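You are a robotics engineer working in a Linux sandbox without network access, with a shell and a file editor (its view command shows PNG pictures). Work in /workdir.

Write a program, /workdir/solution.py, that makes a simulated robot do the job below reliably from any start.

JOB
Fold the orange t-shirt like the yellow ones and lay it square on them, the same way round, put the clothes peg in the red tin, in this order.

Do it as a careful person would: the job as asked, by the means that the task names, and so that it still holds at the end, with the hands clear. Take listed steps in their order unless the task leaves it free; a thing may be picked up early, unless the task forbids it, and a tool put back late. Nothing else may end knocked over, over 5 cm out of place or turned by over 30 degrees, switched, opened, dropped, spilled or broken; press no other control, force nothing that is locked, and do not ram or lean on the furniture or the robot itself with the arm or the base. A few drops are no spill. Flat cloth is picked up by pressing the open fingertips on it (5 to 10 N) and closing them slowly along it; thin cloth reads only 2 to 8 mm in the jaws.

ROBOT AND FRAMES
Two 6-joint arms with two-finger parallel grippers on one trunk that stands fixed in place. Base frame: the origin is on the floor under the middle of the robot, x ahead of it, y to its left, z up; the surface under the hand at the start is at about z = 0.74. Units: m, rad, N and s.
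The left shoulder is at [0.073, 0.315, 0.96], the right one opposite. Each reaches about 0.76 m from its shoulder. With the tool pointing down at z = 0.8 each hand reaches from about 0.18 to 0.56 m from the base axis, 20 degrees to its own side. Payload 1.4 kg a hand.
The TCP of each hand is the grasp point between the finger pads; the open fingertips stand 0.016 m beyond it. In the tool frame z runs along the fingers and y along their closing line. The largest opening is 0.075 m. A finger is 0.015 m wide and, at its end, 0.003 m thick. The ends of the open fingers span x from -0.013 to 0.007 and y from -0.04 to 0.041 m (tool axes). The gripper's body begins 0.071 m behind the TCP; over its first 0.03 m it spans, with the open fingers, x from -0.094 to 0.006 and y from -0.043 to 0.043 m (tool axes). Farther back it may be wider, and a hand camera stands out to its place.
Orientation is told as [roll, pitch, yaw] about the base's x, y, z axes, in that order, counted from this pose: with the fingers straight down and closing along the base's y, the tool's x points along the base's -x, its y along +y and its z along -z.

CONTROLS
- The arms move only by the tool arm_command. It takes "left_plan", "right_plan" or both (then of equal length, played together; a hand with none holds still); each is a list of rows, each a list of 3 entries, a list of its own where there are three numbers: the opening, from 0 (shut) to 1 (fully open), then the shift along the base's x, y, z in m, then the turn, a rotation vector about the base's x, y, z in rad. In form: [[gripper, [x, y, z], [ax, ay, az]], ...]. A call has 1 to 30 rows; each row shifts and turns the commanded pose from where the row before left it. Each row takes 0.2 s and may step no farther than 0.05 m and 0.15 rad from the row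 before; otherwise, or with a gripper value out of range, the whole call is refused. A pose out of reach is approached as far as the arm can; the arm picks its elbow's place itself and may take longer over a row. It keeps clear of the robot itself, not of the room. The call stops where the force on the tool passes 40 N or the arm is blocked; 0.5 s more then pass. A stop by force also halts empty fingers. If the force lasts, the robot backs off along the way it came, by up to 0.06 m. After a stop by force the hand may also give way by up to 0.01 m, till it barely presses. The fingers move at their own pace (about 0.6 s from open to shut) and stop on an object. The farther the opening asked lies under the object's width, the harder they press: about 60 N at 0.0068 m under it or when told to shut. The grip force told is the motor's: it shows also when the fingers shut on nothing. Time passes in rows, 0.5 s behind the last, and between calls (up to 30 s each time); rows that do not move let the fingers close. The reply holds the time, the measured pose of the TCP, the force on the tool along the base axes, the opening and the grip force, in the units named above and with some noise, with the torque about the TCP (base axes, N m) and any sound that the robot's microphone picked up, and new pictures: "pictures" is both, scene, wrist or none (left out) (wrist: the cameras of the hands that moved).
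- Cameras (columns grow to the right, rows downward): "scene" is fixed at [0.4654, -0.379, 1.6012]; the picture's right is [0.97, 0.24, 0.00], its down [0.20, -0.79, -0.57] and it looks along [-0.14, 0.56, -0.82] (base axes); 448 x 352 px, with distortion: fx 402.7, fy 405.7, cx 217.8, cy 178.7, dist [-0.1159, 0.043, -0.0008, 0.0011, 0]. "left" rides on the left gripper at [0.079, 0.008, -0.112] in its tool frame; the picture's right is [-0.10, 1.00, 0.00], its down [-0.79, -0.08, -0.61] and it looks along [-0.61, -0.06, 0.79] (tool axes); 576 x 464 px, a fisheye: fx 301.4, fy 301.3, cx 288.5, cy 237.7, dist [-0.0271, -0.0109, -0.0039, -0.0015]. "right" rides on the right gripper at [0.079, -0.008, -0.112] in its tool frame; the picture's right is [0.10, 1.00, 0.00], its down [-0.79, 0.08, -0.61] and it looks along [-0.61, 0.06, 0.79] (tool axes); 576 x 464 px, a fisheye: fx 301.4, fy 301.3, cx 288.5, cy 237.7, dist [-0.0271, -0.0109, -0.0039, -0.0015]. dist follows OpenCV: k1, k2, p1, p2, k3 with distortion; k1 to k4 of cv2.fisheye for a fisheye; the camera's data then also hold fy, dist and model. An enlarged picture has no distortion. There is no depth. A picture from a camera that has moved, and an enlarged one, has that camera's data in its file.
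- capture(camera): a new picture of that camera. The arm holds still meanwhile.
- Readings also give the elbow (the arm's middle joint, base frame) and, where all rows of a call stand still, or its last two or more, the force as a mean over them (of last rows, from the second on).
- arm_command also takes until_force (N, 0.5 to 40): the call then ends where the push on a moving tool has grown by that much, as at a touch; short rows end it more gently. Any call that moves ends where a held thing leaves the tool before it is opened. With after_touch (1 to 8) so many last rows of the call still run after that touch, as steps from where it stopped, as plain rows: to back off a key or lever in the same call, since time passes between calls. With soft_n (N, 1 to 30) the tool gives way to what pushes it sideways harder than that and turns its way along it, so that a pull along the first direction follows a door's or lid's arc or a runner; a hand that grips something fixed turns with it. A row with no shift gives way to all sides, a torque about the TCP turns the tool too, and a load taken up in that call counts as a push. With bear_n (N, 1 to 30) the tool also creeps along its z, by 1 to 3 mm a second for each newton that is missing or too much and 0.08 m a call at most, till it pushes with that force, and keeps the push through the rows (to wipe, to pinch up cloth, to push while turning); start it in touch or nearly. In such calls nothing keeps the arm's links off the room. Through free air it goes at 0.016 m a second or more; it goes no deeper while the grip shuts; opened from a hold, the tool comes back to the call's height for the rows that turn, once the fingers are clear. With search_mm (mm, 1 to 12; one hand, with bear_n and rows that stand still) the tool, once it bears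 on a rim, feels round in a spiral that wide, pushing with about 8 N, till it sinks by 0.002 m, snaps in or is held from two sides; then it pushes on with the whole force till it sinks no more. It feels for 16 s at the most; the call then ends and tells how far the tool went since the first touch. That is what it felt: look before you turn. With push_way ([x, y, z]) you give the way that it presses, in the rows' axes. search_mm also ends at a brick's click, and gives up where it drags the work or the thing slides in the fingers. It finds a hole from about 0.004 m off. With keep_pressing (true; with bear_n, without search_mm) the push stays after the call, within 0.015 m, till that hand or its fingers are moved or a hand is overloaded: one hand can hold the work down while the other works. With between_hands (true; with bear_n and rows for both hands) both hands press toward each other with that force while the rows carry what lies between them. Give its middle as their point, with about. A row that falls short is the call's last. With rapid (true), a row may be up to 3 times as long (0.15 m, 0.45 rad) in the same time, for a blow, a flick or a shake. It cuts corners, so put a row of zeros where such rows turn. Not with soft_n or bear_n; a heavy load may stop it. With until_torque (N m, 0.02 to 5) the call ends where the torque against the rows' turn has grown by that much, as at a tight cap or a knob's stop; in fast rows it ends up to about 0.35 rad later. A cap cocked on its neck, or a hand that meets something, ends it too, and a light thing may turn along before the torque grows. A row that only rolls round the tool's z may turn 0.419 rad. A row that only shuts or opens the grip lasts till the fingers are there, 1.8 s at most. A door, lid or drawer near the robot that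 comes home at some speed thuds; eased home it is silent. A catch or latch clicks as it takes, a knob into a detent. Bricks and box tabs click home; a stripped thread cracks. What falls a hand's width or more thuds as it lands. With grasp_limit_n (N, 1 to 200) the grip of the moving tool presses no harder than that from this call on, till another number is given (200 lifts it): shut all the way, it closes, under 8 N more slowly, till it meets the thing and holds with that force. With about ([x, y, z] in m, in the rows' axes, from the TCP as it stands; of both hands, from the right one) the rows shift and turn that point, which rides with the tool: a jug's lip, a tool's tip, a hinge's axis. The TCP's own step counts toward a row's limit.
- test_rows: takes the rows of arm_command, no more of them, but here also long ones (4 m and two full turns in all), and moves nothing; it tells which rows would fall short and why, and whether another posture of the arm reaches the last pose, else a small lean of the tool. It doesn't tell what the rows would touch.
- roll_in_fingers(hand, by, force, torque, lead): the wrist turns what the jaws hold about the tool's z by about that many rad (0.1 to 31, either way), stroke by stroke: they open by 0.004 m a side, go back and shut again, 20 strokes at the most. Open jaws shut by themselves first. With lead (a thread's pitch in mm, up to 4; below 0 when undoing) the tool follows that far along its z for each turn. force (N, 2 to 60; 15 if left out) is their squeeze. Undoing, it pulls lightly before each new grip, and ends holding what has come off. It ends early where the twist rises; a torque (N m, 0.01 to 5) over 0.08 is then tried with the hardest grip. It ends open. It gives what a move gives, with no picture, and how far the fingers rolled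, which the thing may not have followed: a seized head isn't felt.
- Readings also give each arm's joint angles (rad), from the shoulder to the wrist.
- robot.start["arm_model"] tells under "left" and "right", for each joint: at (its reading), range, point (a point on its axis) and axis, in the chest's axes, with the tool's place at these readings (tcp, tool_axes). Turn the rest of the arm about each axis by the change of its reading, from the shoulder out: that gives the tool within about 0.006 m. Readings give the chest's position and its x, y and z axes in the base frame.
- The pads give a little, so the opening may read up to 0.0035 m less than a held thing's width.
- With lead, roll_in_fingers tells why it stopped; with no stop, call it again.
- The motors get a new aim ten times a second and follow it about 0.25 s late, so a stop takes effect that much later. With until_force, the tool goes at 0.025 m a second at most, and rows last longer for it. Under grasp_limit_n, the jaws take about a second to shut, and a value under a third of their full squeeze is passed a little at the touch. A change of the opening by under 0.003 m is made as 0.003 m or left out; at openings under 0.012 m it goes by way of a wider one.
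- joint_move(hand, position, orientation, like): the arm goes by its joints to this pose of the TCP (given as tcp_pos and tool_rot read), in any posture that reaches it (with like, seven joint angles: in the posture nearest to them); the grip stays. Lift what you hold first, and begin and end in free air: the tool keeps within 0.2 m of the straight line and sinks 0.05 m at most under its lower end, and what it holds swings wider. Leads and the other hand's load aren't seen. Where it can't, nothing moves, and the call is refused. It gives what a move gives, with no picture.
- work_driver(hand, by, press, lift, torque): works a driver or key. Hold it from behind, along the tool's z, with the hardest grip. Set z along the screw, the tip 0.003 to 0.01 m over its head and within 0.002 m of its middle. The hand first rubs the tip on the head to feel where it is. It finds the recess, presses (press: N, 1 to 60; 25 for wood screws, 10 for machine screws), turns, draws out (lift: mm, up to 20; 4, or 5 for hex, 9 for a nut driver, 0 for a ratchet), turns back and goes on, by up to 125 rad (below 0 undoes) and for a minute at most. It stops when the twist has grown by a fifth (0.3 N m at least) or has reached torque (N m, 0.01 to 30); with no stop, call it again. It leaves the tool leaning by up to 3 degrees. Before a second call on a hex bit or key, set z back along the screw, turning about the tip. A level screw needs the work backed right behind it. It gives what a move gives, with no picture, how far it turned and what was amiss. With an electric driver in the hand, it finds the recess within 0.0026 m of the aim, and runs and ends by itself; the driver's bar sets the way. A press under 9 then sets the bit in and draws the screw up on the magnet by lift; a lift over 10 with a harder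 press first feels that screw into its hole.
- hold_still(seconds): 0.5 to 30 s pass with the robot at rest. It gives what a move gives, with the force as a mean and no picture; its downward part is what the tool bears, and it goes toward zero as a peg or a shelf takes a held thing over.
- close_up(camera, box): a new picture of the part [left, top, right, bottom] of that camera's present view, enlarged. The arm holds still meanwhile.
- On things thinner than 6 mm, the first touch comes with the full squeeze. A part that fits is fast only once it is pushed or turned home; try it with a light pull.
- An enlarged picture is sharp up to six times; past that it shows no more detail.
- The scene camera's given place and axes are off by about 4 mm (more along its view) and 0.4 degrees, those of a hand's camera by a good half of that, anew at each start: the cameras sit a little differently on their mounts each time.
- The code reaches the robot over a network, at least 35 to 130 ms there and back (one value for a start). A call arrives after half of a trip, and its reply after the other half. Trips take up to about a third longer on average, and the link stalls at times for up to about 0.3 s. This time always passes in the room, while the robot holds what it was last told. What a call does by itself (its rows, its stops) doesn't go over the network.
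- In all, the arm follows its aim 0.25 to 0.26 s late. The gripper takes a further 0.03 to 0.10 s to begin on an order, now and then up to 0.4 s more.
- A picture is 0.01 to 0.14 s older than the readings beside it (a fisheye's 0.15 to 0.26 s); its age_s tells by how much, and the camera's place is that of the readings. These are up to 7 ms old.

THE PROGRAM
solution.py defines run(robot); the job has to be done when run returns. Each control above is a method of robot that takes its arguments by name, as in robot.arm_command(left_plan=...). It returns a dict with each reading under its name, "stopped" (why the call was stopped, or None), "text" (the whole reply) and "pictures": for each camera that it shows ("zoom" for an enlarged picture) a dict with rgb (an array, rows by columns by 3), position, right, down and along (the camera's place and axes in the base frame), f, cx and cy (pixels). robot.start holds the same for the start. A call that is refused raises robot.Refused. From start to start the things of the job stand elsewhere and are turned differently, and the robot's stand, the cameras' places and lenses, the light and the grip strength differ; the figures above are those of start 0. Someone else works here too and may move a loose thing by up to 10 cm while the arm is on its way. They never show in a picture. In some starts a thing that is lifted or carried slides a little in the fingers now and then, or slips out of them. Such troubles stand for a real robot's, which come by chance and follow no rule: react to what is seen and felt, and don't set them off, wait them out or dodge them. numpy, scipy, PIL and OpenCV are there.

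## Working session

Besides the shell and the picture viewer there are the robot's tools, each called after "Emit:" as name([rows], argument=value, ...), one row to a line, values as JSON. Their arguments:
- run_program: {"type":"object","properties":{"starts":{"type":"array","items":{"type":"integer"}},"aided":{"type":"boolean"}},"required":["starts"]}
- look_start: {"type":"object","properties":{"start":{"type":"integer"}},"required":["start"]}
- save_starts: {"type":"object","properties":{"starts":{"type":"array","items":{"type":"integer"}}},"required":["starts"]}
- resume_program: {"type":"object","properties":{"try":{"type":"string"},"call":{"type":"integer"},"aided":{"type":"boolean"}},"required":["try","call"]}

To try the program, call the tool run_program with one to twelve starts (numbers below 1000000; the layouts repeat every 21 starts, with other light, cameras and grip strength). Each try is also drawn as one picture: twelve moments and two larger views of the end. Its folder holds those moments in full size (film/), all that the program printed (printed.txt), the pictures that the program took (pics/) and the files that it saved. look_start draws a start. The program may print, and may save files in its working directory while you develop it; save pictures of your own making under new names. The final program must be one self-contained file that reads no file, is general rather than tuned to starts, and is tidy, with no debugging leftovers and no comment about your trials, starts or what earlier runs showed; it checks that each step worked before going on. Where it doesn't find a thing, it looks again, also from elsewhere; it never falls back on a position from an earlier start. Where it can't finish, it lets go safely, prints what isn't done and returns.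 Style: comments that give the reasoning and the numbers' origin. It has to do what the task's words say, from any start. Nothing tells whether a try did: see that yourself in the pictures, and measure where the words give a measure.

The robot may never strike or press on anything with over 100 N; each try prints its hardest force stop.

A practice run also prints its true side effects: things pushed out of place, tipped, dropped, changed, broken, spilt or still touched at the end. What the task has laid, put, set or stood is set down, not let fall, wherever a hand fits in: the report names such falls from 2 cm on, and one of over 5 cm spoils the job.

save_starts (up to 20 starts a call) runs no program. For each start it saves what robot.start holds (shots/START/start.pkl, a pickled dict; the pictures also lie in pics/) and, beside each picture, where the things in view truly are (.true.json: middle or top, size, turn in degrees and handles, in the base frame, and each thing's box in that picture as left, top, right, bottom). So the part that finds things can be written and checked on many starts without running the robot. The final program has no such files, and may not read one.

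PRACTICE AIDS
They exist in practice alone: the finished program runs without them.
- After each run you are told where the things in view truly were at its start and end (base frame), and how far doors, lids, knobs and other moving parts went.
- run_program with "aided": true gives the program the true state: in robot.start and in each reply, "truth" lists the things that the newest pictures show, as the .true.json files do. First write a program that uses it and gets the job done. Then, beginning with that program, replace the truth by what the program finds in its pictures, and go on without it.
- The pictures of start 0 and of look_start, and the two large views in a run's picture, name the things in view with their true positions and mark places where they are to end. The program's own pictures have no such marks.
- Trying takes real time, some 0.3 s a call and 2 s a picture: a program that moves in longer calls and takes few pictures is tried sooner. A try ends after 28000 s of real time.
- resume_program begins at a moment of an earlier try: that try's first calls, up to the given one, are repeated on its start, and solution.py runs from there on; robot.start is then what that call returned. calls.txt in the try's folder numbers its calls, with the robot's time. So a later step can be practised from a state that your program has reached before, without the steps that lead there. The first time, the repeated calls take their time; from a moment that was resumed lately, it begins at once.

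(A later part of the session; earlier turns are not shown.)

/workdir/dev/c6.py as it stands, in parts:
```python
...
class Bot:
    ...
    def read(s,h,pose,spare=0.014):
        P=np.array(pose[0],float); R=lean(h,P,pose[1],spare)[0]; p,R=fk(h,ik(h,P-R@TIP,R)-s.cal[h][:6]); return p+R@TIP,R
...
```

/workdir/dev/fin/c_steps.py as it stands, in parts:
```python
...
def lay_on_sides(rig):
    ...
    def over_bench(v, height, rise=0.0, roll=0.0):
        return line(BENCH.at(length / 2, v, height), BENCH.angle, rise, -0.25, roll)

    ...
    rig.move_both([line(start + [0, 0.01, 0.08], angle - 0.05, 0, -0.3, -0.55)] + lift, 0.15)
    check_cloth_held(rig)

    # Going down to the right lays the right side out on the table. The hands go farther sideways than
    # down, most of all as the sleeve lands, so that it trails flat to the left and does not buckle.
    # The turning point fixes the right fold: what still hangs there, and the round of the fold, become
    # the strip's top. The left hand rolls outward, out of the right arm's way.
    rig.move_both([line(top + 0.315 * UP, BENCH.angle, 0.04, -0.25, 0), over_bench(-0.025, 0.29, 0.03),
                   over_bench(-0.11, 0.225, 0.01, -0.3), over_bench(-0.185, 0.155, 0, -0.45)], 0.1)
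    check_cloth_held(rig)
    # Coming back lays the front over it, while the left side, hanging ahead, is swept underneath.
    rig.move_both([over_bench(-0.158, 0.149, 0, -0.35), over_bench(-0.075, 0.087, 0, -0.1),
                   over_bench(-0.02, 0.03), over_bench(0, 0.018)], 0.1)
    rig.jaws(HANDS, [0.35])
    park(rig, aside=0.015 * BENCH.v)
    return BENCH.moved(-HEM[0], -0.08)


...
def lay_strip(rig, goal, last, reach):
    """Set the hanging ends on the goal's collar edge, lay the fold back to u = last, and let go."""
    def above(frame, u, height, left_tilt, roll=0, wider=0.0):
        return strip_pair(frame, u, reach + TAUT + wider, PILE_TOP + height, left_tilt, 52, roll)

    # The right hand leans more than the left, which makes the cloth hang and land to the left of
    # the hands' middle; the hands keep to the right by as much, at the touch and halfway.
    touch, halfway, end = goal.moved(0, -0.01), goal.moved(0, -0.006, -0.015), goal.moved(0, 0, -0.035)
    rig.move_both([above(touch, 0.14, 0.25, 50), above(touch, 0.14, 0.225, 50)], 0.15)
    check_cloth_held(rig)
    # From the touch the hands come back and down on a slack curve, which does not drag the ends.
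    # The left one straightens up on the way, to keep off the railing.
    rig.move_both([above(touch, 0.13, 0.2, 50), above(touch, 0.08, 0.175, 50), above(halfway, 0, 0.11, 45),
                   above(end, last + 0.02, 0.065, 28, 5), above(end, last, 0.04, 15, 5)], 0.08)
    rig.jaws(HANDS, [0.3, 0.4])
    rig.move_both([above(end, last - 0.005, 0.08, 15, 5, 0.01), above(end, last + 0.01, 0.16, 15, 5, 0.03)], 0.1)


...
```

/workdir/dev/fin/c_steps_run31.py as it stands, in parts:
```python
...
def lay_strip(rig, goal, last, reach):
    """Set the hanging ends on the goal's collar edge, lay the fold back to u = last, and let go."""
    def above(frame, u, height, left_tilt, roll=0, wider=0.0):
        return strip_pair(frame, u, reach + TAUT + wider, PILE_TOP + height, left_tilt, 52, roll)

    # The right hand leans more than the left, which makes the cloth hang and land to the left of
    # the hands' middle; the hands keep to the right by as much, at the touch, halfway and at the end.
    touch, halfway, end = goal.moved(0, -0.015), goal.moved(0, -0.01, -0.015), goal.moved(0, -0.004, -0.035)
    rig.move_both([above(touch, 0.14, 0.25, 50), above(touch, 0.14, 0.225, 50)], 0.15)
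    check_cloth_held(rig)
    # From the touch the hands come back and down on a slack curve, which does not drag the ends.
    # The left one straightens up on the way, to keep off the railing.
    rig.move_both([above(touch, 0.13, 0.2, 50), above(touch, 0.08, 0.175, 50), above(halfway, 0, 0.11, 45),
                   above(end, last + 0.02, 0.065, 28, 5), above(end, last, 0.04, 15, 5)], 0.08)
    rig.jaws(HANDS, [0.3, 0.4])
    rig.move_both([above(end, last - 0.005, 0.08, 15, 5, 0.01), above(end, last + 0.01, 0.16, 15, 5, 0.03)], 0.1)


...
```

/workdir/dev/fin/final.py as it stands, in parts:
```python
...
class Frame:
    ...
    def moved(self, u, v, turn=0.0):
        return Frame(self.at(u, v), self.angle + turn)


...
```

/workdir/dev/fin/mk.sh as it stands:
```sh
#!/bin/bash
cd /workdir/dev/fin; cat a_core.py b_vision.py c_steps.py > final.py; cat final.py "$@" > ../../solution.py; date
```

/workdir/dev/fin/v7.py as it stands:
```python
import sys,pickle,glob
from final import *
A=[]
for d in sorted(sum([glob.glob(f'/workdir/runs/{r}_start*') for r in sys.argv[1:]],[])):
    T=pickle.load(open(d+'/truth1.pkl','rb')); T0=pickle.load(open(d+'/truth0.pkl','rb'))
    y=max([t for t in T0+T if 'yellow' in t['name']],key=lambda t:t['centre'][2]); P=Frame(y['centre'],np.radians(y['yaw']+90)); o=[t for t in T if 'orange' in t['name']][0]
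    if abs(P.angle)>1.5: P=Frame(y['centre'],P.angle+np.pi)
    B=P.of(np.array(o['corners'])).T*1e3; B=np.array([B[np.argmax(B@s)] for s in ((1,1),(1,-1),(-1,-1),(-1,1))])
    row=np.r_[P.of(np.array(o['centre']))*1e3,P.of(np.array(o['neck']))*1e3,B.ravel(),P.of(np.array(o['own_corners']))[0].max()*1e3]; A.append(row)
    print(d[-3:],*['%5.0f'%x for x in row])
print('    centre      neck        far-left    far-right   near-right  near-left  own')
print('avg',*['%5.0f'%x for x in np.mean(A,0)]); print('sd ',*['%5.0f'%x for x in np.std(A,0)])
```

Emit:
run_program(starts=[378,379,380,382,384,385,391,392,393,394,395,398], aided=true)

```text
start 378: the program ran to its end; ended at 208 s after 111 calls; force stops 0; side effects: none; picture: runs/035_start378/film.png
truly, at the start (base frame, m): orange t-shirt middle [0.459, -0.08, 0.742], its own corners (two of the hem, then the upper outer ends) [[0.212, 0.061, 0.742], [0.246, -0.27, 0.742], [0.599, -0.319, 0.743], [0.547, 0.182, 0.743]], the middle of its top edge [0.661, -0.06, 0.742], 100% lying open; clothes peg middle [0.518, 0.334, 0.747], turned -96.0 degrees; peg tin top [0.615, 0.255, 0.744], turned -107.0 degrees; folded yellow t-shirt middle [0.304, 0.364, 0.771], turned -80.0 degrees; folded yellow t-shirt middle [0.318, 0.364, 0.75], turned -83.0 degrees
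truly, at the end (base frame, m): orange t-shirt middle [0.3, 0.366, 0.796], its own corners (two of the hem, then the upper outer ends) [[0.39, 0.412, 0.79], [0.395, 0.369, 0.795], [0.346, 0.416, 0.792], [0.366, 0.329, 0.809]], the middle of its top edge [0.412, 0.376, 0.786], 26% lying open; clothes peg middle [0.619, 0.248, 0.751], turned -106.0 degrees; peg tin top [0.615, 0.255, 0.744], turned -107.0 degrees; gable with a hole middle [0.245, -0.535, 0.777], turned 0.0 degrees; porch post middle [0.24, -0.475, 0.764], turned -90.0 degrees; porch post middle [0.32, -0.475, 0.764], turned -90.0 degrees; long plain log middle [0.245, -0.595, 0.75], turned 0.0 degrees; long green log middle [0.245, -0.645, 0.75], turned 0.0 degrees; plain gable middle [0.425, -0.535, 0.777], turned 0.0 degrees; long plain log middle [0.245, -0.695, 0.75], turned 0.0 degrees; chimney middle [0.42, -0.475, 0.759], turned -90.0 degrees; long green log middle [0.425, -0.595, 0.75], turned 0.0 degrees; long plain log middle [0.245, -0.745, 0.75], turned 0.0 degrees; long plain log middle [0.425, -0.645, 0.75], turned 0.0 degrees; long plain log middle [0.425, -0.695, 0.75], turned 0.0 degrees; folded yellow t-shirt middle [0.304, 0.364, 0.771], turned -80.0 degrees
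The shirt is on the pile and the peg is in the tin.

start 379: the program ran to its end; ended at 215 s after 110 calls; force stops 0; side effects: none; picture: runs/035_start379/film.png
truly, at the start (base frame, m): orange t-shirt middle [0.497, -0.113, 0.742], its own corners (two of the hem, then the upper outer ends) [[0.288, 0.081, 0.742], [0.247, -0.249, 0.742], [0.579, -0.377, 0.743], [0.642, 0.123, 0.743]], the middle of its top edge [0.698, -0.138, 0.742], 100% lying open; clothes peg middle [0.537, 0.368, 0.747], turned -89.0 degrees; peg tin top [0.653, 0.319, 0.744], turned -67.0 degrees; folded yellow t-shirt middle [0.341, 0.342, 0.771], turned -106.0 degrees; folded yellow t-shirt middle [0.348, 0.332, 0.75], turned -109.0 degrees
truly, at the end (base frame, m): orange t-shirt middle [0.339, 0.347, 0.796], its own corners (two of the hem, then the upper outer ends) [[0.436, 0.362, 0.793], [0.419, 0.321, 0.799], [0.406, 0.382, 0.792], [0.366, 0.277, 0.807]], the middle of its top edge [0.45, 0.319, 0.783], 26% lying open; clothes peg middle [0.666, 0.316, 0.751], turned -90.0 degrees; peg tin top [0.653, 0.319, 0.744], turned -67.0 degrees; porch post middle [0.29, -0.525, 0.764], turned -90.0 degrees; gable with a hole middle [0.295, -0.585, 0.777], turned 0.0 degrees; porch post middle [0.37, -0.525, 0.764], turned -90.0 degrees; long plain log middle [0.295, -0.645, 0.75], turned 0.0 degrees; long green log middle [0.295, -0.695, 0.75], turned 0.0 degrees; chimney middle [0.47, -0.525, 0.759], turned -90.0 degrees; long plain log middle [0.295, -0.745, 0.75], turned 0.0 degrees; plain gable middle [0.475, -0.585, 0.777], turned 0.0 degrees; long green log middle [0.475, -0.645, 0.75], turned 0.0 degrees; long plain log middle [0.295, -0.795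, 0.75], turned 0.0 degrees; folded yellow t-shirt middle [0.341, 0.342, 0.771], turned -106.0 degrees; long plain log middle [0.475, -0.695, 0.75], turned 0.0 degrees; folded yellow t-shirt middle [0.348, 0.332, 0.75], turned -109.0 degrees
The shirt is on the pile and the peg is in the tin.

start 380: the program ran to its end; ended at 208 s after 112 calls; force stops 0; side effects: none; picture: runs/035_start380/film.png
truly, at the start (base frame, m): orange t-shirt middle [0.44, -0.093, 0.742], its own corners (two of the hem, then the upper outer ends) [[0.171, 0.002, 0.742], [0.264, -0.318, 0.742], [0.621, -0.303, 0.743], [0.479, 0.181, 0.743]], the middle of its top edge [0.635, -0.036, 0.742], 100% lying open; clothes peg middle [0.53, 0.397, 0.747], turned 87.0 degrees; peg tin top [0.693, 0.199, 0.744], turned -83.0 degrees; folded yellow t-shirt middle [0.284, 0.352, 0.771], turned -89.0 degrees; folded yellow t-shirt middle [0.295, 0.344, 0.75], turned -92.0 degrees
truly, at the end (base frame, m): orange t-shirt middle [0.287, 0.353, 0.796], its own corners (two of the hem, then the upper outer ends) [[0.378, 0.372, 0.796], [0.397, 0.349, 0.79], [0.326, 0.388, 0.792], [0.319, 0.281, 0.799]], the middle of its top edge [0.397, 0.342, 0.795], 24% lying open; clothes peg middle [0.712, 0.19, 0.751], turned 82.0 degrees; peg tin top [0.693, 0.199, 0.744], turned -83.0 degrees; porch post middle [0.24, -0.525, 0.764], turned -90.0 degrees; gable with a hole middle [0.245, -0.585, 0.777], turned 0.0 degrees; porch post middle [0.32, -0.525, 0.764], turned -90.0 degrees; long plain log middle [0.245, -0.645, 0.75], turned 0.0 degrees; long green log middle [0.245, -0.695, 0.75], turned 0.0 degrees; chimney middle [0.42, -0.525, 0.759], turned -90.0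 degrees; plain gable middle [0.425, -0.585, 0.777], turned 0.0 degrees; long plain log middle [0.245, -0.745, 0.75], turned 0.0 degrees; long green log middle [0.425, -0.645, 0.75], turned 0.0 degrees; folded yellow t-shirt middle [0.284, 0.352, 0.771], turned -89.0 degrees; folded yellow t-shirt middle [0.295, 0.344, 0.75], turned -92.0 degrees; long plain log middle [0.425, -0.695, 0.75], turned 0.0 degrees; long plain log middle [0.245, -0.795, 0.75], turned 0.0 degrees
The shirt is on the pile and the peg is in the tin.

start 382: the program ran to its end; ended at 217 s after 111 calls; force stops 0; side effects: none; picture: runs/035_start382/film.png
truly, at the start (base frame, m): orange t-shirt middle [0.492, -0.098, 0.742], its own corners (two of the hem, then the upper outer ends) [[0.234, 0.025, 0.742], [0.294, -0.303, 0.742], [0.65, -0.326, 0.743], [0.56, 0.171, 0.743]], the middle of its top edge [0.692, -0.062, 0.742], 100% lying open; clothes peg middle [0.515, 0.396, 0.747], turned -73.0 degrees; peg tin top [0.668, 0.339, 0.744], turned -112.0 degrees; folded yellow t-shirt middle [0.336, 0.309, 0.771], turned -88.0 degrees; folded yellow t-shirt middle [0.347, 0.302, 0.75], turned -90.0 degrees
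truly, at the end (base frame, m): orange t-shirt middle [0.338, 0.314, 0.796], its own corners (two of the hem, then the upper outer ends) [[0.402, 0.323, 0.79], [0.413, 0.307, 0.789], [0.393, 0.332, 0.792], [0.409, 0.267, 0.807]], the middle of its top edge [0.453, 0.32, 0.778], 26% lying open; clothes peg middle [0.679, 0.33, 0.751], turned -124.0 degrees; peg tin top [0.668, 0.339, 0.744], turned -112.0 degrees; gable with a hole middle [0.295, -0.535, 0.777], turned 0.0 degrees; porch post middle [0.29, -0.475, 0.764], turned -90.0 degrees; long plain log middle [0.295, -0.595, 0.75], turned 0.0 degrees; long green log middle [0.295, -0.645, 0.75], turned 0.0 degrees; porch post middle [0.37, -0.475, 0.764], turned -90.0 degrees; long plain log middle [0.295, -0.695, 0.75], turned 0.0 degrees; long plain log middle [0.295, -0.745, 0.75], turned 0.0 degrees; plain gable middle [0.475, -0.535, 0.777], turned 0.0 degrees; chimney middle [0.47, -0.475, 0.759], turned -90.0 degrees; long green log middle [0.475, -0.595, 0.75], turned 0.0 degrees; folded yellow t-shirt middle [0.336, 0.309, 0.771], turned -88.0 degrees; long plain log middle [0.475, -0.695, 0.75], turned 0.0 degrees; folded yellow t-shirt middle [0.347, 0.302, 0.75], turned -90.0 degrees
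The shirt is on the pile and the peg is in the tin.

start 384: the program ran to its end; ended at 217 s after 111 calls; force stops 0; side effects: none; picture: runs/035_start384/film.png
truly, at the start (base frame, m): orange t-shirt middle [0.45, -0.177, 0.742], its own corners (two of the hem, then the upper outer ends) [[0.209, -0.025, 0.742], [0.229, -0.357, 0.742], [0.58, -0.421, 0.743], [0.549, 0.082, 0.743]], the middle of its top edge [0.653, -0.164, 0.742], 100% lying open; clothes peg middle [0.486, 0.206, 0.747], turned -89.0 degrees; peg tin top [0.637, 0.212, 0.744], turned -99.0 degrees; folded yellow t-shirt middle [0.305, 0.282, 0.771], turned -82.0 degrees; folded yellow t-shirt middle [0.319, 0.281, 0.75], turned -84.0 degrees
truly, at the end (base frame, m): orange t-shirt middle [0.297, 0.283, 0.796], its own corners (two of the hem, then the upper outer ends) [[0.366, 0.334, 0.793], [0.381, 0.29, 0.793], [0.347, 0.305, 0.79], [0.355, 0.226, 0.801]], the middle of its top edge [0.41, 0.29, 0.783], 27% lying open; clothes peg middle [0.652, 0.203, 0.751], turned -101.0 degrees; peg tin top [0.637, 0.212, 0.744], turned -99.0 degrees; porch post middle [0.24, -0.575, 0.764], turned -90.0 degrees; porch post middle [0.32, -0.575, 0.764], turned -90.0 degrees; gable with a hole middle [0.245, -0.635, 0.777], turned 0.0 degrees; long plain log middle [0.245, -0.695, 0.75], turned 0.0 degrees; chimney middle [0.42, -0.575, 0.759], turned -90.0 degrees; plain gable middle [0.425, -0.635, 0.777], turned 0.0 degrees; long green log middle [0.245, -0.745, 0.75], turned 0.0 degrees; long green log middle [0.425, -0.695, 0.75], turned 0.0 degrees; long plain log middle [0.245, -0.795, 0.75], turned 0.0 degrees; long plain log middle [0.425, -0.745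, 0.75], turned 0.0 degrees; long plain log middle [0.245, -0.845, 0.75], turned 0.0 degrees; folded yellow t-shirt middle [0.305, 0.282, 0.771], turned -82.0 degrees; long plain log middle [0.425, -0.795, 0.75], turned 0.0 degrees
The shirt is on the pile and the peg is in the tin.

start 385: the program ran to its end; ended at 230 s after 111 calls; force stops 0; side effects: none; picture: runs/035_start385/film.png
truly, at the start (base frame, m): orange t-shirt middle [0.46, -0.157, 0.742], its own corners (two of the hem, then the upper outer ends) [[0.235, 0.017, 0.742], [0.223, -0.315, 0.742], [0.566, -0.413, 0.743], [0.583, 0.091, 0.742]], the middle of its top edge [0.663, -0.164, 0.742], 100% lying open; clothes peg middle [0.524, 0.334, 0.747], turned -87.0 degrees; peg tin top [0.736, 0.279, 0.744], turned -86.0 degrees; folded yellow t-shirt middle [0.356, 0.293, 0.771], turned -84.0 degrees; folded yellow t-shirt middle [0.369, 0.291, 0.75], turned -86.0 degrees
truly, at the end (base frame, m): orange t-shirt middle [0.348, 0.301, 0.796], its own corners (two of the hem, then the upper outer ends) [[0.42, 0.33, 0.796], [0.445, 0.29, 0.786], [0.392, 0.33, 0.79], [0.394, 0.24, 0.8]], the middle of its top edge [0.469, 0.301, 0.782], 26% lying open; clothes peg middle [0.751, 0.28, 0.751], turned -68.0 degrees; peg tin top [0.736, 0.279, 0.744], turned -86.0 degrees; porch post middle [0.29, -0.525, 0.764], turned -90.0 degrees; gable with a hole middle [0.295, -0.585, 0.777], turned 0.0 degrees; porch post middle [0.37, -0.525, 0.764], turned -90.0 degrees; long plain log middle [0.295, -0.645, 0.75], turned 0.0 degrees; long green log middle [0.295, -0.695, 0.75], turned 0.0 degrees; long plain log middle [0.295, -0.745, 0.75], turned 0.0 degrees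; chimney middle [0.47, -0.525, 0.759], turned -90.0 degrees; plain gable middle [0.475, -0.585, 0.777], turned 0.0 degrees; long green log middle [0.475, -0.645, 0.75], turned 0.0 degrees; long plain log middle [0.295, -0.795, 0.75], turned 0.0 degrees; long plain log middle [0.475, -0.695, 0.75], turned 0.0 degrees; folded yellow t-shirt middle [0.356, 0.294, 0.771], turned -84.0 degrees; long plain log middle [0.475, -0.745, 0.75], turned 0.0 degrees
The shirt is on the pile and the peg is in the tin.

start 391: the program ran to its end; ended at 225 s after 112 calls; force stops 0; side effects: none; picture: runs/035_start391/film.png
truly, at the start (base frame, m): orange t-shirt middle [0.562, -0.14, 0.742], its own corners (two of the hem, then the upper outer ends) [[0.348, 0.049, 0.742], [0.315, -0.283, 0.742], [0.652, -0.402, 0.743], [0.701, 0.1, 0.743]], the middle of its top edge [0.764, -0.159, 0.742], 100% lying open; clothes peg middle [0.548, 0.263, 0.747], turned -92.0 degrees; peg tin top [0.697, 0.346, 0.744], turned -128.0 degrees; folded yellow t-shirt middle [0.364, 0.279, 0.771], turned -85.0 degrees; folded yellow t-shirt middle [0.377, 0.275, 0.75], turned -88.0 degrees; red tin middle [0.697, 0.346, 0.76], turned -128.0 degrees
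truly, at the end (base frame, m): orange t-shirt middle [0.36, 0.271, 0.795], its own corners (two of the hem, then the upper outer ends) [[0.456, 0.312, 0.794], [0.454, 0.283, 0.795], [0.418, 0.33, 0.8], [0.407, 0.212, 0.8]], the middle of its top edge [0.468, 0.263, 0.786], 26% lying open; clothes peg middle [0.69, 0.343, 0.751], turned -95.0 degrees; peg tin top [0.697, 0.346, 0.744], turned -128.0 degrees; porch post middle [0.34, -0.525, 0.764], turned -90.0 degrees; gable with a hole middle [0.345, -0.585, 0.777], turned 0.0 degrees; long plain log middle [0.345, -0.645, 0.75], turned 0.0 degrees; porch post middle [0.42, -0.525, 0.764], turned -90.0 degrees; long green log middle [0.345, -0.695, 0.75], turned 0.0 degrees; long plain log middle [0.345, -0.745, 0.75], turned 0.0 degrees; chimney middle [0.52, -0.525, 0.759], turned -90.0 degrees; plain gable middle [0.525, -0.585, 0.777], turned 0.0 degrees; long plain log middle [0.345, -0.795, 0.75], turned 0.0 degrees; long plain log middle [0.525, -0.695, 0.75], turned 0.0 degrees; folded yellow t-shirt middle [0.364, 0.279, 0.771], turned -85.0 degrees; long plain log middle [0.525, -0.745, 0.75], turned 0.0 degrees; folded yellow t-shirt middle [0.377, 0.275, 0.75], turned -88.0 degrees
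The shirt is on the pile and the peg is in the tin.

start 392: the program ran to its end; ended at 213 s after 109 calls; force stops 0; side effects: none; picture: runs/035_start392/film.png
truly, at the start (base frame, m): orange t-shirt middle [0.44, -0.134, 0.742], its own corners (two of the hem, then the upper outer ends) [[0.183, -0.01, 0.742], [0.241, -0.338, 0.742], [0.597, -0.362, 0.743], [0.509, 0.134, 0.743]], the middle of its top edge [0.64, -0.099, 0.742], 100% lying open; clothes peg middle [0.482, 0.249, 0.747], turned -134.0 degrees; peg tin top [0.688, 0.339, 0.744], turned -56.0 degrees; folded yellow t-shirt middle [0.278, 0.315, 0.771], turned -79.0 degrees; folded yellow t-shirt middle [0.292, 0.315, 0.75], turned -81.0 degrees
truly, at the end (base frame, m): orange t-shirt middle [0.285, 0.323, 0.796], its own corners (two of the hem, then the upper outer ends) [[0.371, 0.361, 0.796], [0.379, 0.339, 0.788], [0.337, 0.343, 0.795], [0.361, 0.299, 0.8]], the middle of its top edge [0.392, 0.328, 0.792], 26% lying open; clothes peg middle [0.689, 0.339, 0.751], turned -77.0 degrees; peg tin top [0.688, 0.339, 0.744], turned -56.0 degrees; gable with a hole middle [0.245, -0.535, 0.777], turned 0.0 degrees; porch post middle [0.24, -0.475, 0.764], turned -90.0 degrees; porch post middle [0.32, -0.475, 0.764], turned -90.0 degrees; long plain log middle [0.245, -0.595, 0.75], turned 0.0 degrees; long green log middle [0.245, -0.645, 0.75], turned 0.0 degrees; long plain log middle [0.245, -0.695, 0.75], turned 0.0 degrees; plain gable middle [0.425, -0.535, 0.777], turned 0.0 degrees; chimney middle [0.42, -0.475, 0.759], turned -90.0 degrees; long green log middle [0.425, -0.595, 0.75], turned 0.0 degrees; long plain log middle [0.245, -0.745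, 0.75], turned 0.0 degrees; long plain log middle [0.425, -0.645, 0.75], turned 0.0 degrees; long plain log middle [0.425, -0.695, 0.75], turned 0.0 degrees; long plain log middle [0.425, -0.745, 0.75], turned 0.0 degrees
The shirt is on the pile and the peg is in the tin.

start 393: the program ran to its end; ended at 205 s after 111 calls; force stops 0; side effects: none; picture: runs/035_start393/film.png
truly, at the start (base frame, m): orange t-shirt middle [0.427, -0.113, 0.742], its own corners (two of the hem, then the upper outer ends) [[0.206, 0.067, 0.742], [0.186, -0.265, 0.742], [0.526, -0.372, 0.743], [0.557, 0.131, 0.743]], the middle of its top edge [0.63, -0.126, 0.742], 100% lying open; clothes peg middle [0.546, 0.249, 0.747], turned -119.0 degrees; peg tin top [0.69, 0.288, 0.744], turned -114.0 degrees; folded yellow t-shirt middle [0.298, 0.367, 0.771], turned -87.0 degrees; folded yellow t-shirt middle [0.31, 0.361, 0.75], turned -90.0 degrees; red tin middle [0.69, 0.288, 0.76], turned -114.0 degrees
truly, at the end (base frame, m): orange t-shirt middle [0.292, 0.379, 0.795], its own corners (two of the hem, then the upper outer ends) [[0.357, 0.409, 0.79], [0.367, 0.363, 0.788], [0.35, 0.395, 0.789], [0.37, 0.341, 0.798]], the middle of its top edge [0.408, 0.371, 0.783], 27% lying open; clothes peg middle [0.706, 0.269, 0.751], turned -103.0 degrees; peg tin top [0.69, 0.288, 0.744], turned -114.0 degrees; porch post middle [0.24, -0.525, 0.764], turned -90.0 degrees; gable with a hole middle [0.245, -0.585, 0.777], turned 0.0 degrees; porch post middle [0.32, -0.525, 0.764], turned -90.0 degrees; long plain log middle [0.245, -0.645, 0.75], turned 0.0 degrees; long green log middle [0.245, -0.695, 0.75], turned 0.0 degrees; chimney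 middle [0.42, -0.525, 0.759], turned -90.0 degrees; plain gable middle [0.425, -0.585, 0.777], turned 0.0 degrees; long plain log middle [0.245, -0.745, 0.75], turned 0.0 degrees; folded yellow t-shirt middle [0.298, 0.367, 0.771], turned -87.0 degrees; long green log middle [0.425, -0.645, 0.75], turned 0.0 degrees; folded yellow t-shirt middle [0.31, 0.361, 0.75], turned -90.0 degrees; long plain log middle [0.425, -0.695, 0.75], turned 0.0 degrees; long plain log middle [0.245, -0.795, 0.75], turned 0.0 degrees
The shirt is on the pile and the peg is in the tin.

start 394: the program ran to its end; ended at 211 s after 110 calls; force stops 0; side effects: none; picture: runs/035_start394/film.png
truly, at the start (base frame, m): orange t-shirt middle [0.456, -0.087, 0.742], its own corners (two of the hem, then the upper outer ends) [[0.193, 0.024, 0.742], [0.268, -0.301, 0.742], [0.624, -0.307, 0.743], [0.511, 0.185, 0.743]], the middle of its top edge [0.654, -0.041, 0.742], 100% lying open; clothes peg middle [0.477, 0.303, 0.747], turned -110.0 degrees; peg tin top [0.59, 0.252, 0.744], turned -64.0 degrees; folded yellow t-shirt middle [0.28, 0.427, 0.771], turned -88.0 degrees; folded yellow t-shirt middle [0.291, 0.42, 0.75], turned -91.0 degrees
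truly, at the end (base frame, m): orange t-shirt middle [0.278, 0.432, 0.795], its own corners (two of the hem, then the upper outer ends) [[0.372, 0.464, 0.79], [0.374, 0.428, 0.793], [0.327, 0.502, 0.799], [0.339, 0.379, 0.804]], the middle of its top edge [0.387, 0.433, 0.785], 25% lying open; clothes peg middle [0.607, 0.258, 0.751], turned -82.0 degrees; peg tin top [0.59, 0.252, 0.744], turned -64.0 degrees; gable with a hole middle [0.245, -0.535, 0.777], turned 0.0 degrees; porch post middle [0.24, -0.475, 0.764], turned -90.0 degrees; long plain log middle [0.245, -0.595, 0.75], turned 0.0 degrees; porch post middle [0.32, -0.475, 0.764], turned -90.0 degrees; long green log middle [0.245, -0.645, 0.75], turned 0.0 degrees; long plain log middle [0.245, -0.695, 0.75], turned 0.0 degrees; plain gable middle [0.425, -0.535, 0.777], turned 0.0 degrees; chimney middle [0.42, -0.475, 0.759], turned -90.0 degrees; folded yellow t-shirt middle [0.28, 0.427, 0.771], turned -88.0 degrees; long plain log middle [0.245, -0.745, 0.75], turned 0.0 degrees; long green log middle [0.425, -0.595, 0.75], turned 0.0 degrees; folded yellow t-shirt middle [0.291, 0.42, 0.75], turned -91.0 degrees; long plain log middle [0.425, -0.645, 0.75], turned 0.0 degrees
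The shirt is on the pile and the peg is in the tin.

start 395: the program ran to its end; ended at 228 s after 123 calls; force stops 0; side effects: clothes peg was let fall 2 cm into its place; picture: runs/035_start395/film.png
truly, at the start (base frame, m): orange t-shirt middle [0.501, -0.162, 0.742], its own corners (two of the hem, then the upper outer ends) [[0.261, -0.008, 0.742], [0.279, -0.34, 0.742], [0.629, -0.408, 0.743], [0.602, 0.096, 0.743]], the middle of its top edge [0.704, -0.151, 0.742], 100% lying open; clothes peg middle [0.557, 0.347, 0.747], turned -110.0 degrees; peg tin top [0.752, 0.306, 0.744], turned -78.0 degrees; folded yellow t-shirt middle [0.34, 0.304, 0.771], turned -101.0 degrees; folded yellow t-shirt middle [0.348, 0.291, 0.75], turned -104.0 degrees
truly, at the end (base frame, m): orange t-shirt middle [0.332, 0.302, 0.796], its own corners (two of the hem, then the upper outer ends) [[0.446, 0.314, 0.789], [0.397, 0.267, 0.786], [0.406, 0.34, 0.798], [0.369, 0.246, 0.815]], the middle of its top edge [0.442, 0.288, 0.788], 26% lying open; clothes peg middle [0.765, 0.307, 0.751], turned -74.0 degrees; peg tin top [0.752, 0.306, 0.744], turned -78.0 degrees; porch post middle [0.29, -0.525, 0.764], turned -90.0 degrees; gable with a hole middle [0.295, -0.585, 0.777], turned 0.0 degrees; porch post middle [0.37, -0.525, 0.764], turned -90.0 degrees; long plain log middle [0.295, -0.645, 0.75], turned 0.0 degrees; long green log middle [0.295, -0.695, 0.75], turned 0.0 degrees; long plain log middle [0.295, -0.745, 0.75], turned 0.0 degrees; chimney middle [0.47, -0.525, 0.759], turned -90.0 degrees; plain gable middle [0.475, -0.585, 0.777], turned 0.0 degrees; long plain log middle [0.295, -0.795, 0.75], turned 0.0 degrees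; long plain log middle [0.475, -0.695, 0.75], turned 0.0 degrees; folded yellow t-shirt middle [0.34, 0.304, 0.771], turned -101.0 degrees; long plain log middle [0.475, -0.745, 0.75], turned 0.0 degrees; folded yellow t-shirt middle [0.348, 0.291, 0.75], turned -104.0 degrees
The shirt is on the pile and the peg is in the tin.

start 398: the program ran to its end; ended at 213 s after 111 calls; force stops 0; side effects: none; picture: runs/035_start398/film.png
truly, at the start (base frame, m): orange t-shirt middle [0.44, -0.065, 0.742], its own corners (two of the hem, then the upper outer ends) [[0.18, 0.052, 0.742], [0.246, -0.274, 0.742], [0.603, -0.289, 0.743], [0.502, 0.205, 0.743]], the middle of its top edge [0.639, -0.024, 0.742], 100% lying open; clothes peg middle [0.495, 0.338, 0.747], turned -110.0 degrees; peg tin top [0.62, 0.365, 0.744], turned -119.0 degrees; folded yellow t-shirt middle [0.29, 0.401, 0.771], turned -78.0 degrees; folded yellow t-shirt middle [0.304, 0.402, 0.75], turned -81.0 degrees
truly, at the end (base frame, m): orange t-shirt middle [0.278, 0.409, 0.795], its own corners (two of the hem, then the upper outer ends) [[0.368, 0.465, 0.794], [0.397, 0.399, 0.792], [0.301, 0.468, 0.794], [0.333, 0.351, 0.803]], the middle of its top edge [0.391, 0.415, 0.792], 26% lying open; clothes peg middle [0.639, 0.363, 0.752], turned -95.0 degrees; peg tin top [0.62, 0.365, 0.744], turned -119.0 degrees; gable with a hole middle [0.245, -0.535, 0.777], turned 0.0 degrees; porch post middle [0.24, -0.475, 0.764], turned -90.0 degrees; porch post middle [0.32, -0.475, 0.764], turned -90.0 degrees; long plain log middle [0.245, -0.595, 0.75], turned 0.0 degrees; long green log middle [0.245, -0.645, 0.75], turned 0.0 degrees; plain gable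 middle [0.425, -0.535, 0.777], turned 0.0 degrees; chimney middle [0.42, -0.475, 0.759], turned -90.0 degrees; long plain log middle [0.245, -0.695, 0.75], turned 0.0 degrees; long green log middle [0.425, -0.595, 0.75], turned 0.0 degrees; long plain log middle [0.425, -0.645, 0.75], turned 0.0 degrees; long plain log middle [0.245, -0.745, 0.75], turned 0.0 degrees; folded yellow t-shirt middle [0.29, 0.401, 0.771], turned -78.0 degrees; long plain log middle [0.425, -0.695, 0.75], turned 0.0 degrees
The shirt is on the pile and the peg is in the tin.
```

```bash
cd /workdir/dev/fin; python3 q4.py 035; python3 v7.py 035; python3 v6.py 035 > /dev/null; tail -42 /workdir/runs/035_start395/log.txt | cut -c1-200
```

```text
035 378 - hem   19 -146  mid   25 -147  sh   32 -137  sun  312  -80  sunL  112 sunR   57  | packet L  100 R  -96 w  196 sunL  137 sunR   59
035 379 - hem   23 -160  mid   20 -150  sh   24 -145  sun  309  -85  sunL  109 sunR   60  | packet L   97 R  -85 w  182 sunL  124 sunR   58
035 380 - hem   17 -153  mid   19 -145  sh   26 -137  sun  303  -89  sunL  115 sunR   48  | packet L   86 R  -85 w  171 sunL  121 sunR   50
035 382 - hem   14 -156  mid   13 -157  sh   18 -151  sun  299  -94  sunL  112 sunR   57  | packet L  102 R  -82 w  184 sunL  129 sunR   55
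035 384 - hem   26 -149  mid   24 -147  sh   32 -145  sun  306  -86  sunL  118 sunR   59  | packet L   96 R  -89 w  185 sunL  132 sunR   53
035 385 - hem   14 -161  mid   15 -155  sh   17 -141  sun  310  -92  sunL  109 sunR   49  | packet L  101 R  -80 w  181 sunL  129 sunR   52
035 391 - hem   18 -151  mid   20 -145  sh   27 -140  sun  300  -86  sunL  113 sunR   54  | packet L   82 R  -99 w  181 sunL  125 sunR   56
035 392 - hem   17 -155  mid   19 -150  sh   25 -146  sun  304  -90  sunL  115 sunR   56  | packet L  105 R  -86 w  191 sunL  140 sunR   51
035 393 - hem   11 -161  mid   15 -156  sh   24 -143  sun  308  -88  sunL  112 sunR   55  | packet L  109 R  -80 w  189 sunL  134 sunR   55
035 394 - hem   15 -150  mid   19 -144  sh   23 -138  sun  304  -90  sunL  113 sunR   48  | packet L  101 R  -81 w  182 sunL  130 sunR   52
035 395 - hem   17 -149  mid   21 -149  sh   25 -144  sun  306  -87  sunL  112 sunR   57  | packet L   99 R  -96 w  195 sunL  130 sunR   65
035 398 - hem   14 -153  mid   22 -148  sh   30 -140  sun  310  -86  sunL  116 sunR   54  | packet L  102 R  -80 w  182 sunL  132 sunR   50
378    -4     3   108    -7    94    97   121   -61   -97   -78  -100    81    93
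379    -3     4   111     8   102    96   115   -72   -91   -84  -101    84    86
380     3     1   113   -12   111    76   126   -66   -92   -75   -93    74   113
382     2     5   117     7   107   101   123   -72   -94   -82   -98    77    77
384    -8     2   105    -7   102    86   108   -88  -107   -79  -105    79    76
385    -7     9   113    -4   110    86   130   -56   -97   -72  -107    86    88
391    -5    -8   102   -25   103    72    87  -112  -110   -82  -101    71    95
392     8     7   114    -9   100   107   110   -88   -93   -74   -88    84   104
393    -5    12   110    -2    90   107   107   -82  -104   -72  -101    89    71
394    -2     5   107     2    96   100   108   -78  -103   -77   -99    75    94
395    -7    -3   103     4    91    94   110   -74  -110   -79  -103    75   102
398   -10    10   102    -7    99    90   117   -61   -97   -78  -105    88   104
    centre      neck        far-left    far-right   near-right  near-left  own
avg    -3     4   109    -4   100    93   113   -76  -100   -78  -100    80    92
sd      5     5     5     9     7    11    11    15     6     4     5     6    12
160.1 smooth_fold:1105 l[275,358,862] r[1,16,-11] F-1.6 w75.0 
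161.9 smooth_fold:1103 l[253,277,809] r[0,18,-11] F1.2 w75.0 
163.7 smooth_fold:1104 l[255,277,792] r[0,17,-11] F4.7 w75.0 
165.1 smooth_fold:1105 l[258,278,863] r[0,16,-12] F-0.8 w75.0 
168.6 fold_onto_pile:1135 l[340,303,997] r[4,0,-101] F-2.6 w75.0 
   lies_square True
   fit_tin F(0.746,0.310,102.1) m=0.00
172.9 locate:808 l[645,306,917] r[24,-4,-87] F-2.1 w45.0 
   fit_tin F(0.753,0.309,102.7) m=0.01
   peg_in_tin False
   fit_peg F(0.551,0.354,71.6) m=0.07
178.1 locate:808 l[483,346,935] r[1,-21,5] F0.9 w45.0 
   fit_peg F(0.566,0.349,-110.8) m=0.06
182.3 take_peg:1227 l[556,353,799] r[2,-19,68] F0.9 w45.0 
   fit_peg F(0.546,0.278,-110.8) m=0.35
185.2 take_peg:1231 l[575,353,901] r[-3,-21,70] F-1.7 w45.0 
   fit_tin F(0.746,0.310,102.2) m=0.01
187.4 locate:808 l[652,304,917] r[-26,-4,87] F1.5 w45.0 
   fit_tin F(0.753,0.307,102.7) m=0.00
   peg_in_tin False
   fit_peg F(0.532,0.264,71.1) m=0.04
192.6 locate:808 l[476,270,939] r[0,-16,-4] F0.6 w45.0 
   fit_peg F(0.544,0.262,-108.9) m=0.07
197.5 take_peg:1227 l[539,265,801] r[2,-15,70] F0.6 w45.0 
   fit_peg F(0.540,0.260,69.9) m=0.05
200.1 take_peg:1234 l[546,261,768] r[-1,-16,71] F2.0 w45.0 
201.9 take_peg:1236 l[541,259,741] r[0,-15,71] F3.9 w45.0 
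202.7 take_peg:1237 l[541,260,742] r[0,-15,71] F1.0 w45.0 
205.5 take_peg:1238 l[536,260,742] r[1,-15,70] F-0.4 w16.3 
207.3 take_peg:1239 l[542,259,846] r[0,-15,70] F-1.2 w16.2 
   plan_release [0.763 0.309 0.776]
210.6 put_in_tin:1254 l[758,308,821] r[-47,-4,106] F0.1 w16.2 
211.3 put_in_tin:1254 l[762,307,824] r[-48,-4,106] F0.2 w16.2 
   tin_is_there True
214.4 put_in_tin:1261 l[763,310,778] r[-48,-4,106] F1.3 w16.2 
215.4 put_in_tin:1267 l[766,310,780] r[-49,-4,106] F0.7 w31.2 
218.3 put_in_tin:1270 l[748,308,924] r[-49,-4,107] F-0.5 w31.2 
   fit_tin F(0.746,0.310,102.1) m=0.01
220.4 locate:808 l[656,302,927] r[-27,-5,87] F-1.7 w45.1 
   fit_tin F(0.751,0.307,-78.2) m=0.02
   peg_in_tin True
227.9 park:759 l[198,550,999] r[2,-5,57] F-3.1 w45.1 
```

View /workdir/dev/o.png

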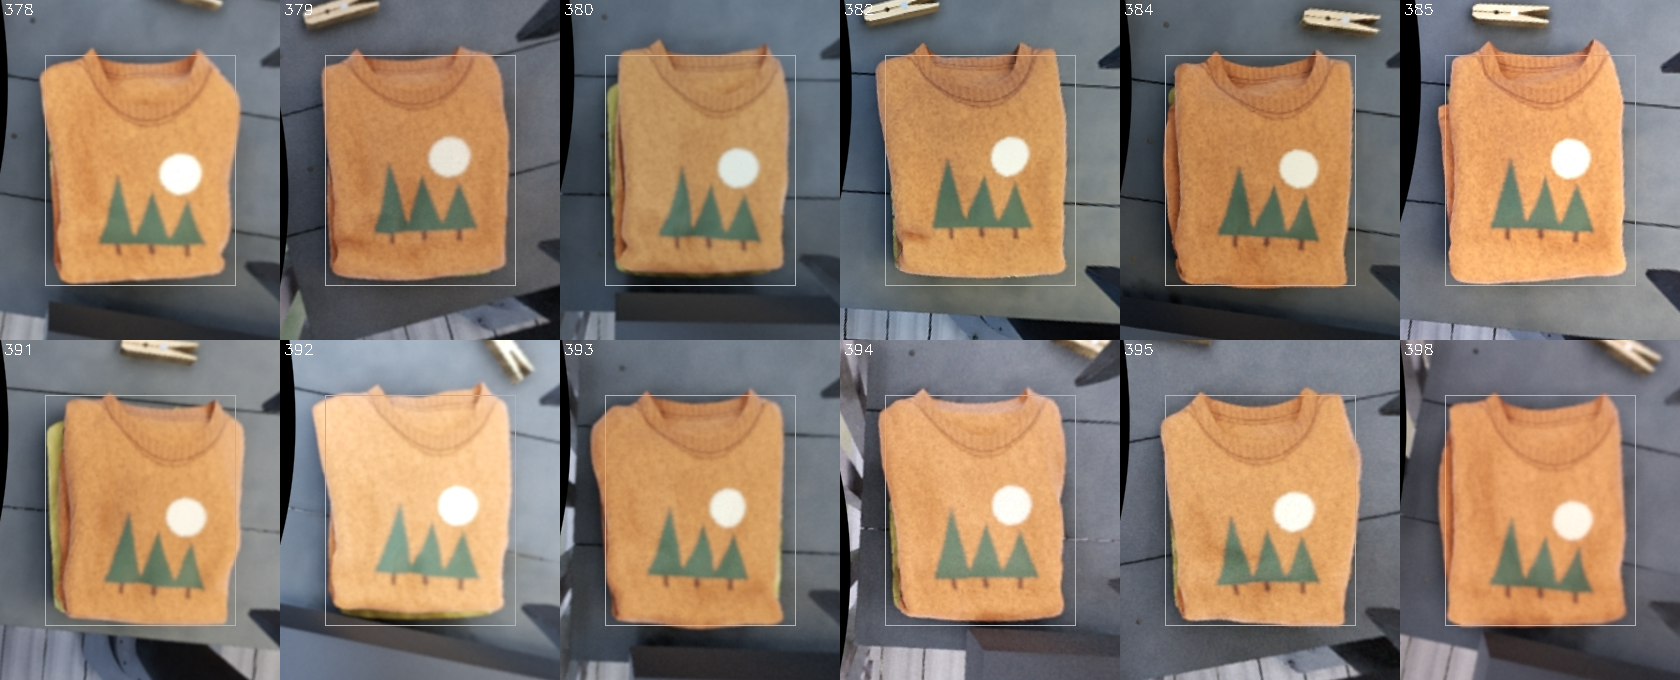

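```bash
cd /workdir/dev/fin; cp c_steps.py c_steps_run35.py; python3 - <<'E'
s=open('c_steps.py').read()
s=s.replace("over_bench(-0.185, 0.155, 0, -0.45)","over_bench(-0.191, 0.157, 0, -0.45)")
s=s.replace("over_bench(-0.158, 0.149, 0, -0.35), over_bench(-0.075, 0.087, 0, -0.1)","over_bench(-0.163, 0.151, 0, -0.35), over_bench(-0.077, 0.088, 0, -0.1)")
s=s.replace("goal.moved(0, -0.01), goal.moved(0, -0.006, -0.015), goal.moved(0, 0, -0.035)","goal.moved(0, -0.013), goal.moved(0, -0.009, -0.015), goal.moved(0, -0.003, -0.035)")
s=s.replace("by as much, at the touch and halfway.","by as much, at the touch, halfway and at the end.")
open('c_steps.py','w').write(s)
E
./mk.sh w1.py; wc final.py; awk 'length>110{print FILENAME":"FNR": "length": "$0}' a_core.py b_vision.py c_steps.py; python3 -m pyflakes final.py 2>&1 | head
```

```text
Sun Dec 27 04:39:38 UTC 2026
 1307  9437 65805 final.py
a_core.py:330: 112:                     rows[hand] += [[self.grip[hand], (shift / parts).tolist(), (turn / parts).tolist()]] * parts
b_vision.py:144: 111:             best = Fit(frame.moved(-offsets[i] - centre[0], -offsets[j] - centre[1]), (wrong + lacking) / area)
b_vision.py:292: 112:     edge = mask & ~ndimage.binary_erosion(mask, border_value=1) & ~ndimage.binary_dilation(hidden, iterations=6)
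c_steps.py:174: 115:     options = np.array([tool((outward + shirt.angle) / 2 + twist, pitch) for twist, pitch in zip(twists, pitches)])
c_steps.py:183: 124:     rig.move(0.24, left=[(np.array([0.32, 0.15, 0.95]), tool(-0.5)), (shirt.at(0.06, 0.09, 0.12), tool(shirt.angle, -0.2))],
c_steps.py:184: 114:              right=[(np.array([0.38, -0.4, 0.93]), tool(-0.3, 0.3)), (np.array([0.5, -0.32, 0.9]), tool(0, 0.5))])
c_steps.py:197: 122:     while level_length(shirt.at(*SHOULDER) - draw * shirt.u - BASE['right']) > 0.62 and hem[0] - draw * shirt.u[0] > 0.23:
c_steps.py:210: 112:     return pinch(rig, opening, BOTH_LAYERS, right=shoulder_pose(Frame(shoulder, shirt.angle).moved(*-SHOULDER)))
c_steps.py:291: 112:     for hand, side, tilt, more in (('left', 1, left_tilt, [0]), ('right', -1, right_tilt, np.arange(0, 31, 2))):
c_steps.py:360: 113:     rig.move_both([above(end, last - 0.005, 0.08, 15, 5, 0.01), above(end, last + 0.01, 0.16, 15, 5, 0.03)], 0.1)
c_steps.py:418: 112:     return rot(np.outer(yaws, UP)) @ rot(np.outer(rolls, [1, 0, 0])) @ rot(np.outer(pitches, [0, -1, 0])) @ DOWN
c_steps.py:440: 118:     skews, flips, rolls, pitches = np.radians(combinations(steps(18, 6), [0, 180], steps(48, 4), np.arange(0, 46, 5)))
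c_steps.py:443: 125:     blocks = [railing(tip[1] + 0.05), Block(pile, 0.125, 0.105, 0.08), Block(tin, TIN.length / 2, TIN.width / 2, TIN.height)]
c_steps.py:448: 116:     cost = (3 * skews ** 2 + 1.5 * rolls ** 2 + 0.5 * (pitches - np.radians(15)) ** 2 + 0.2 * (options[:, 1, 0] > 0)
c_steps.py:481: 112:     best = np.argmin(25 * lifts + 0.3 * skews ** 2 + 0.2 * rolls ** 2 + 2 * dips ** 2 + crowding + 1e3 * beyond)
c_steps.py:557: 113:     todo = ['fold the orange t-shirt and lay it square on the yellow ones', 'put the clothes peg in the red tin']
c_steps.py:572: 114:     print('Not done: ' + '; '.join(todo) + '.' if todo else 'The shirt is on the pile and the peg is in the tin.')
python3.13: No module named pyflakes
```

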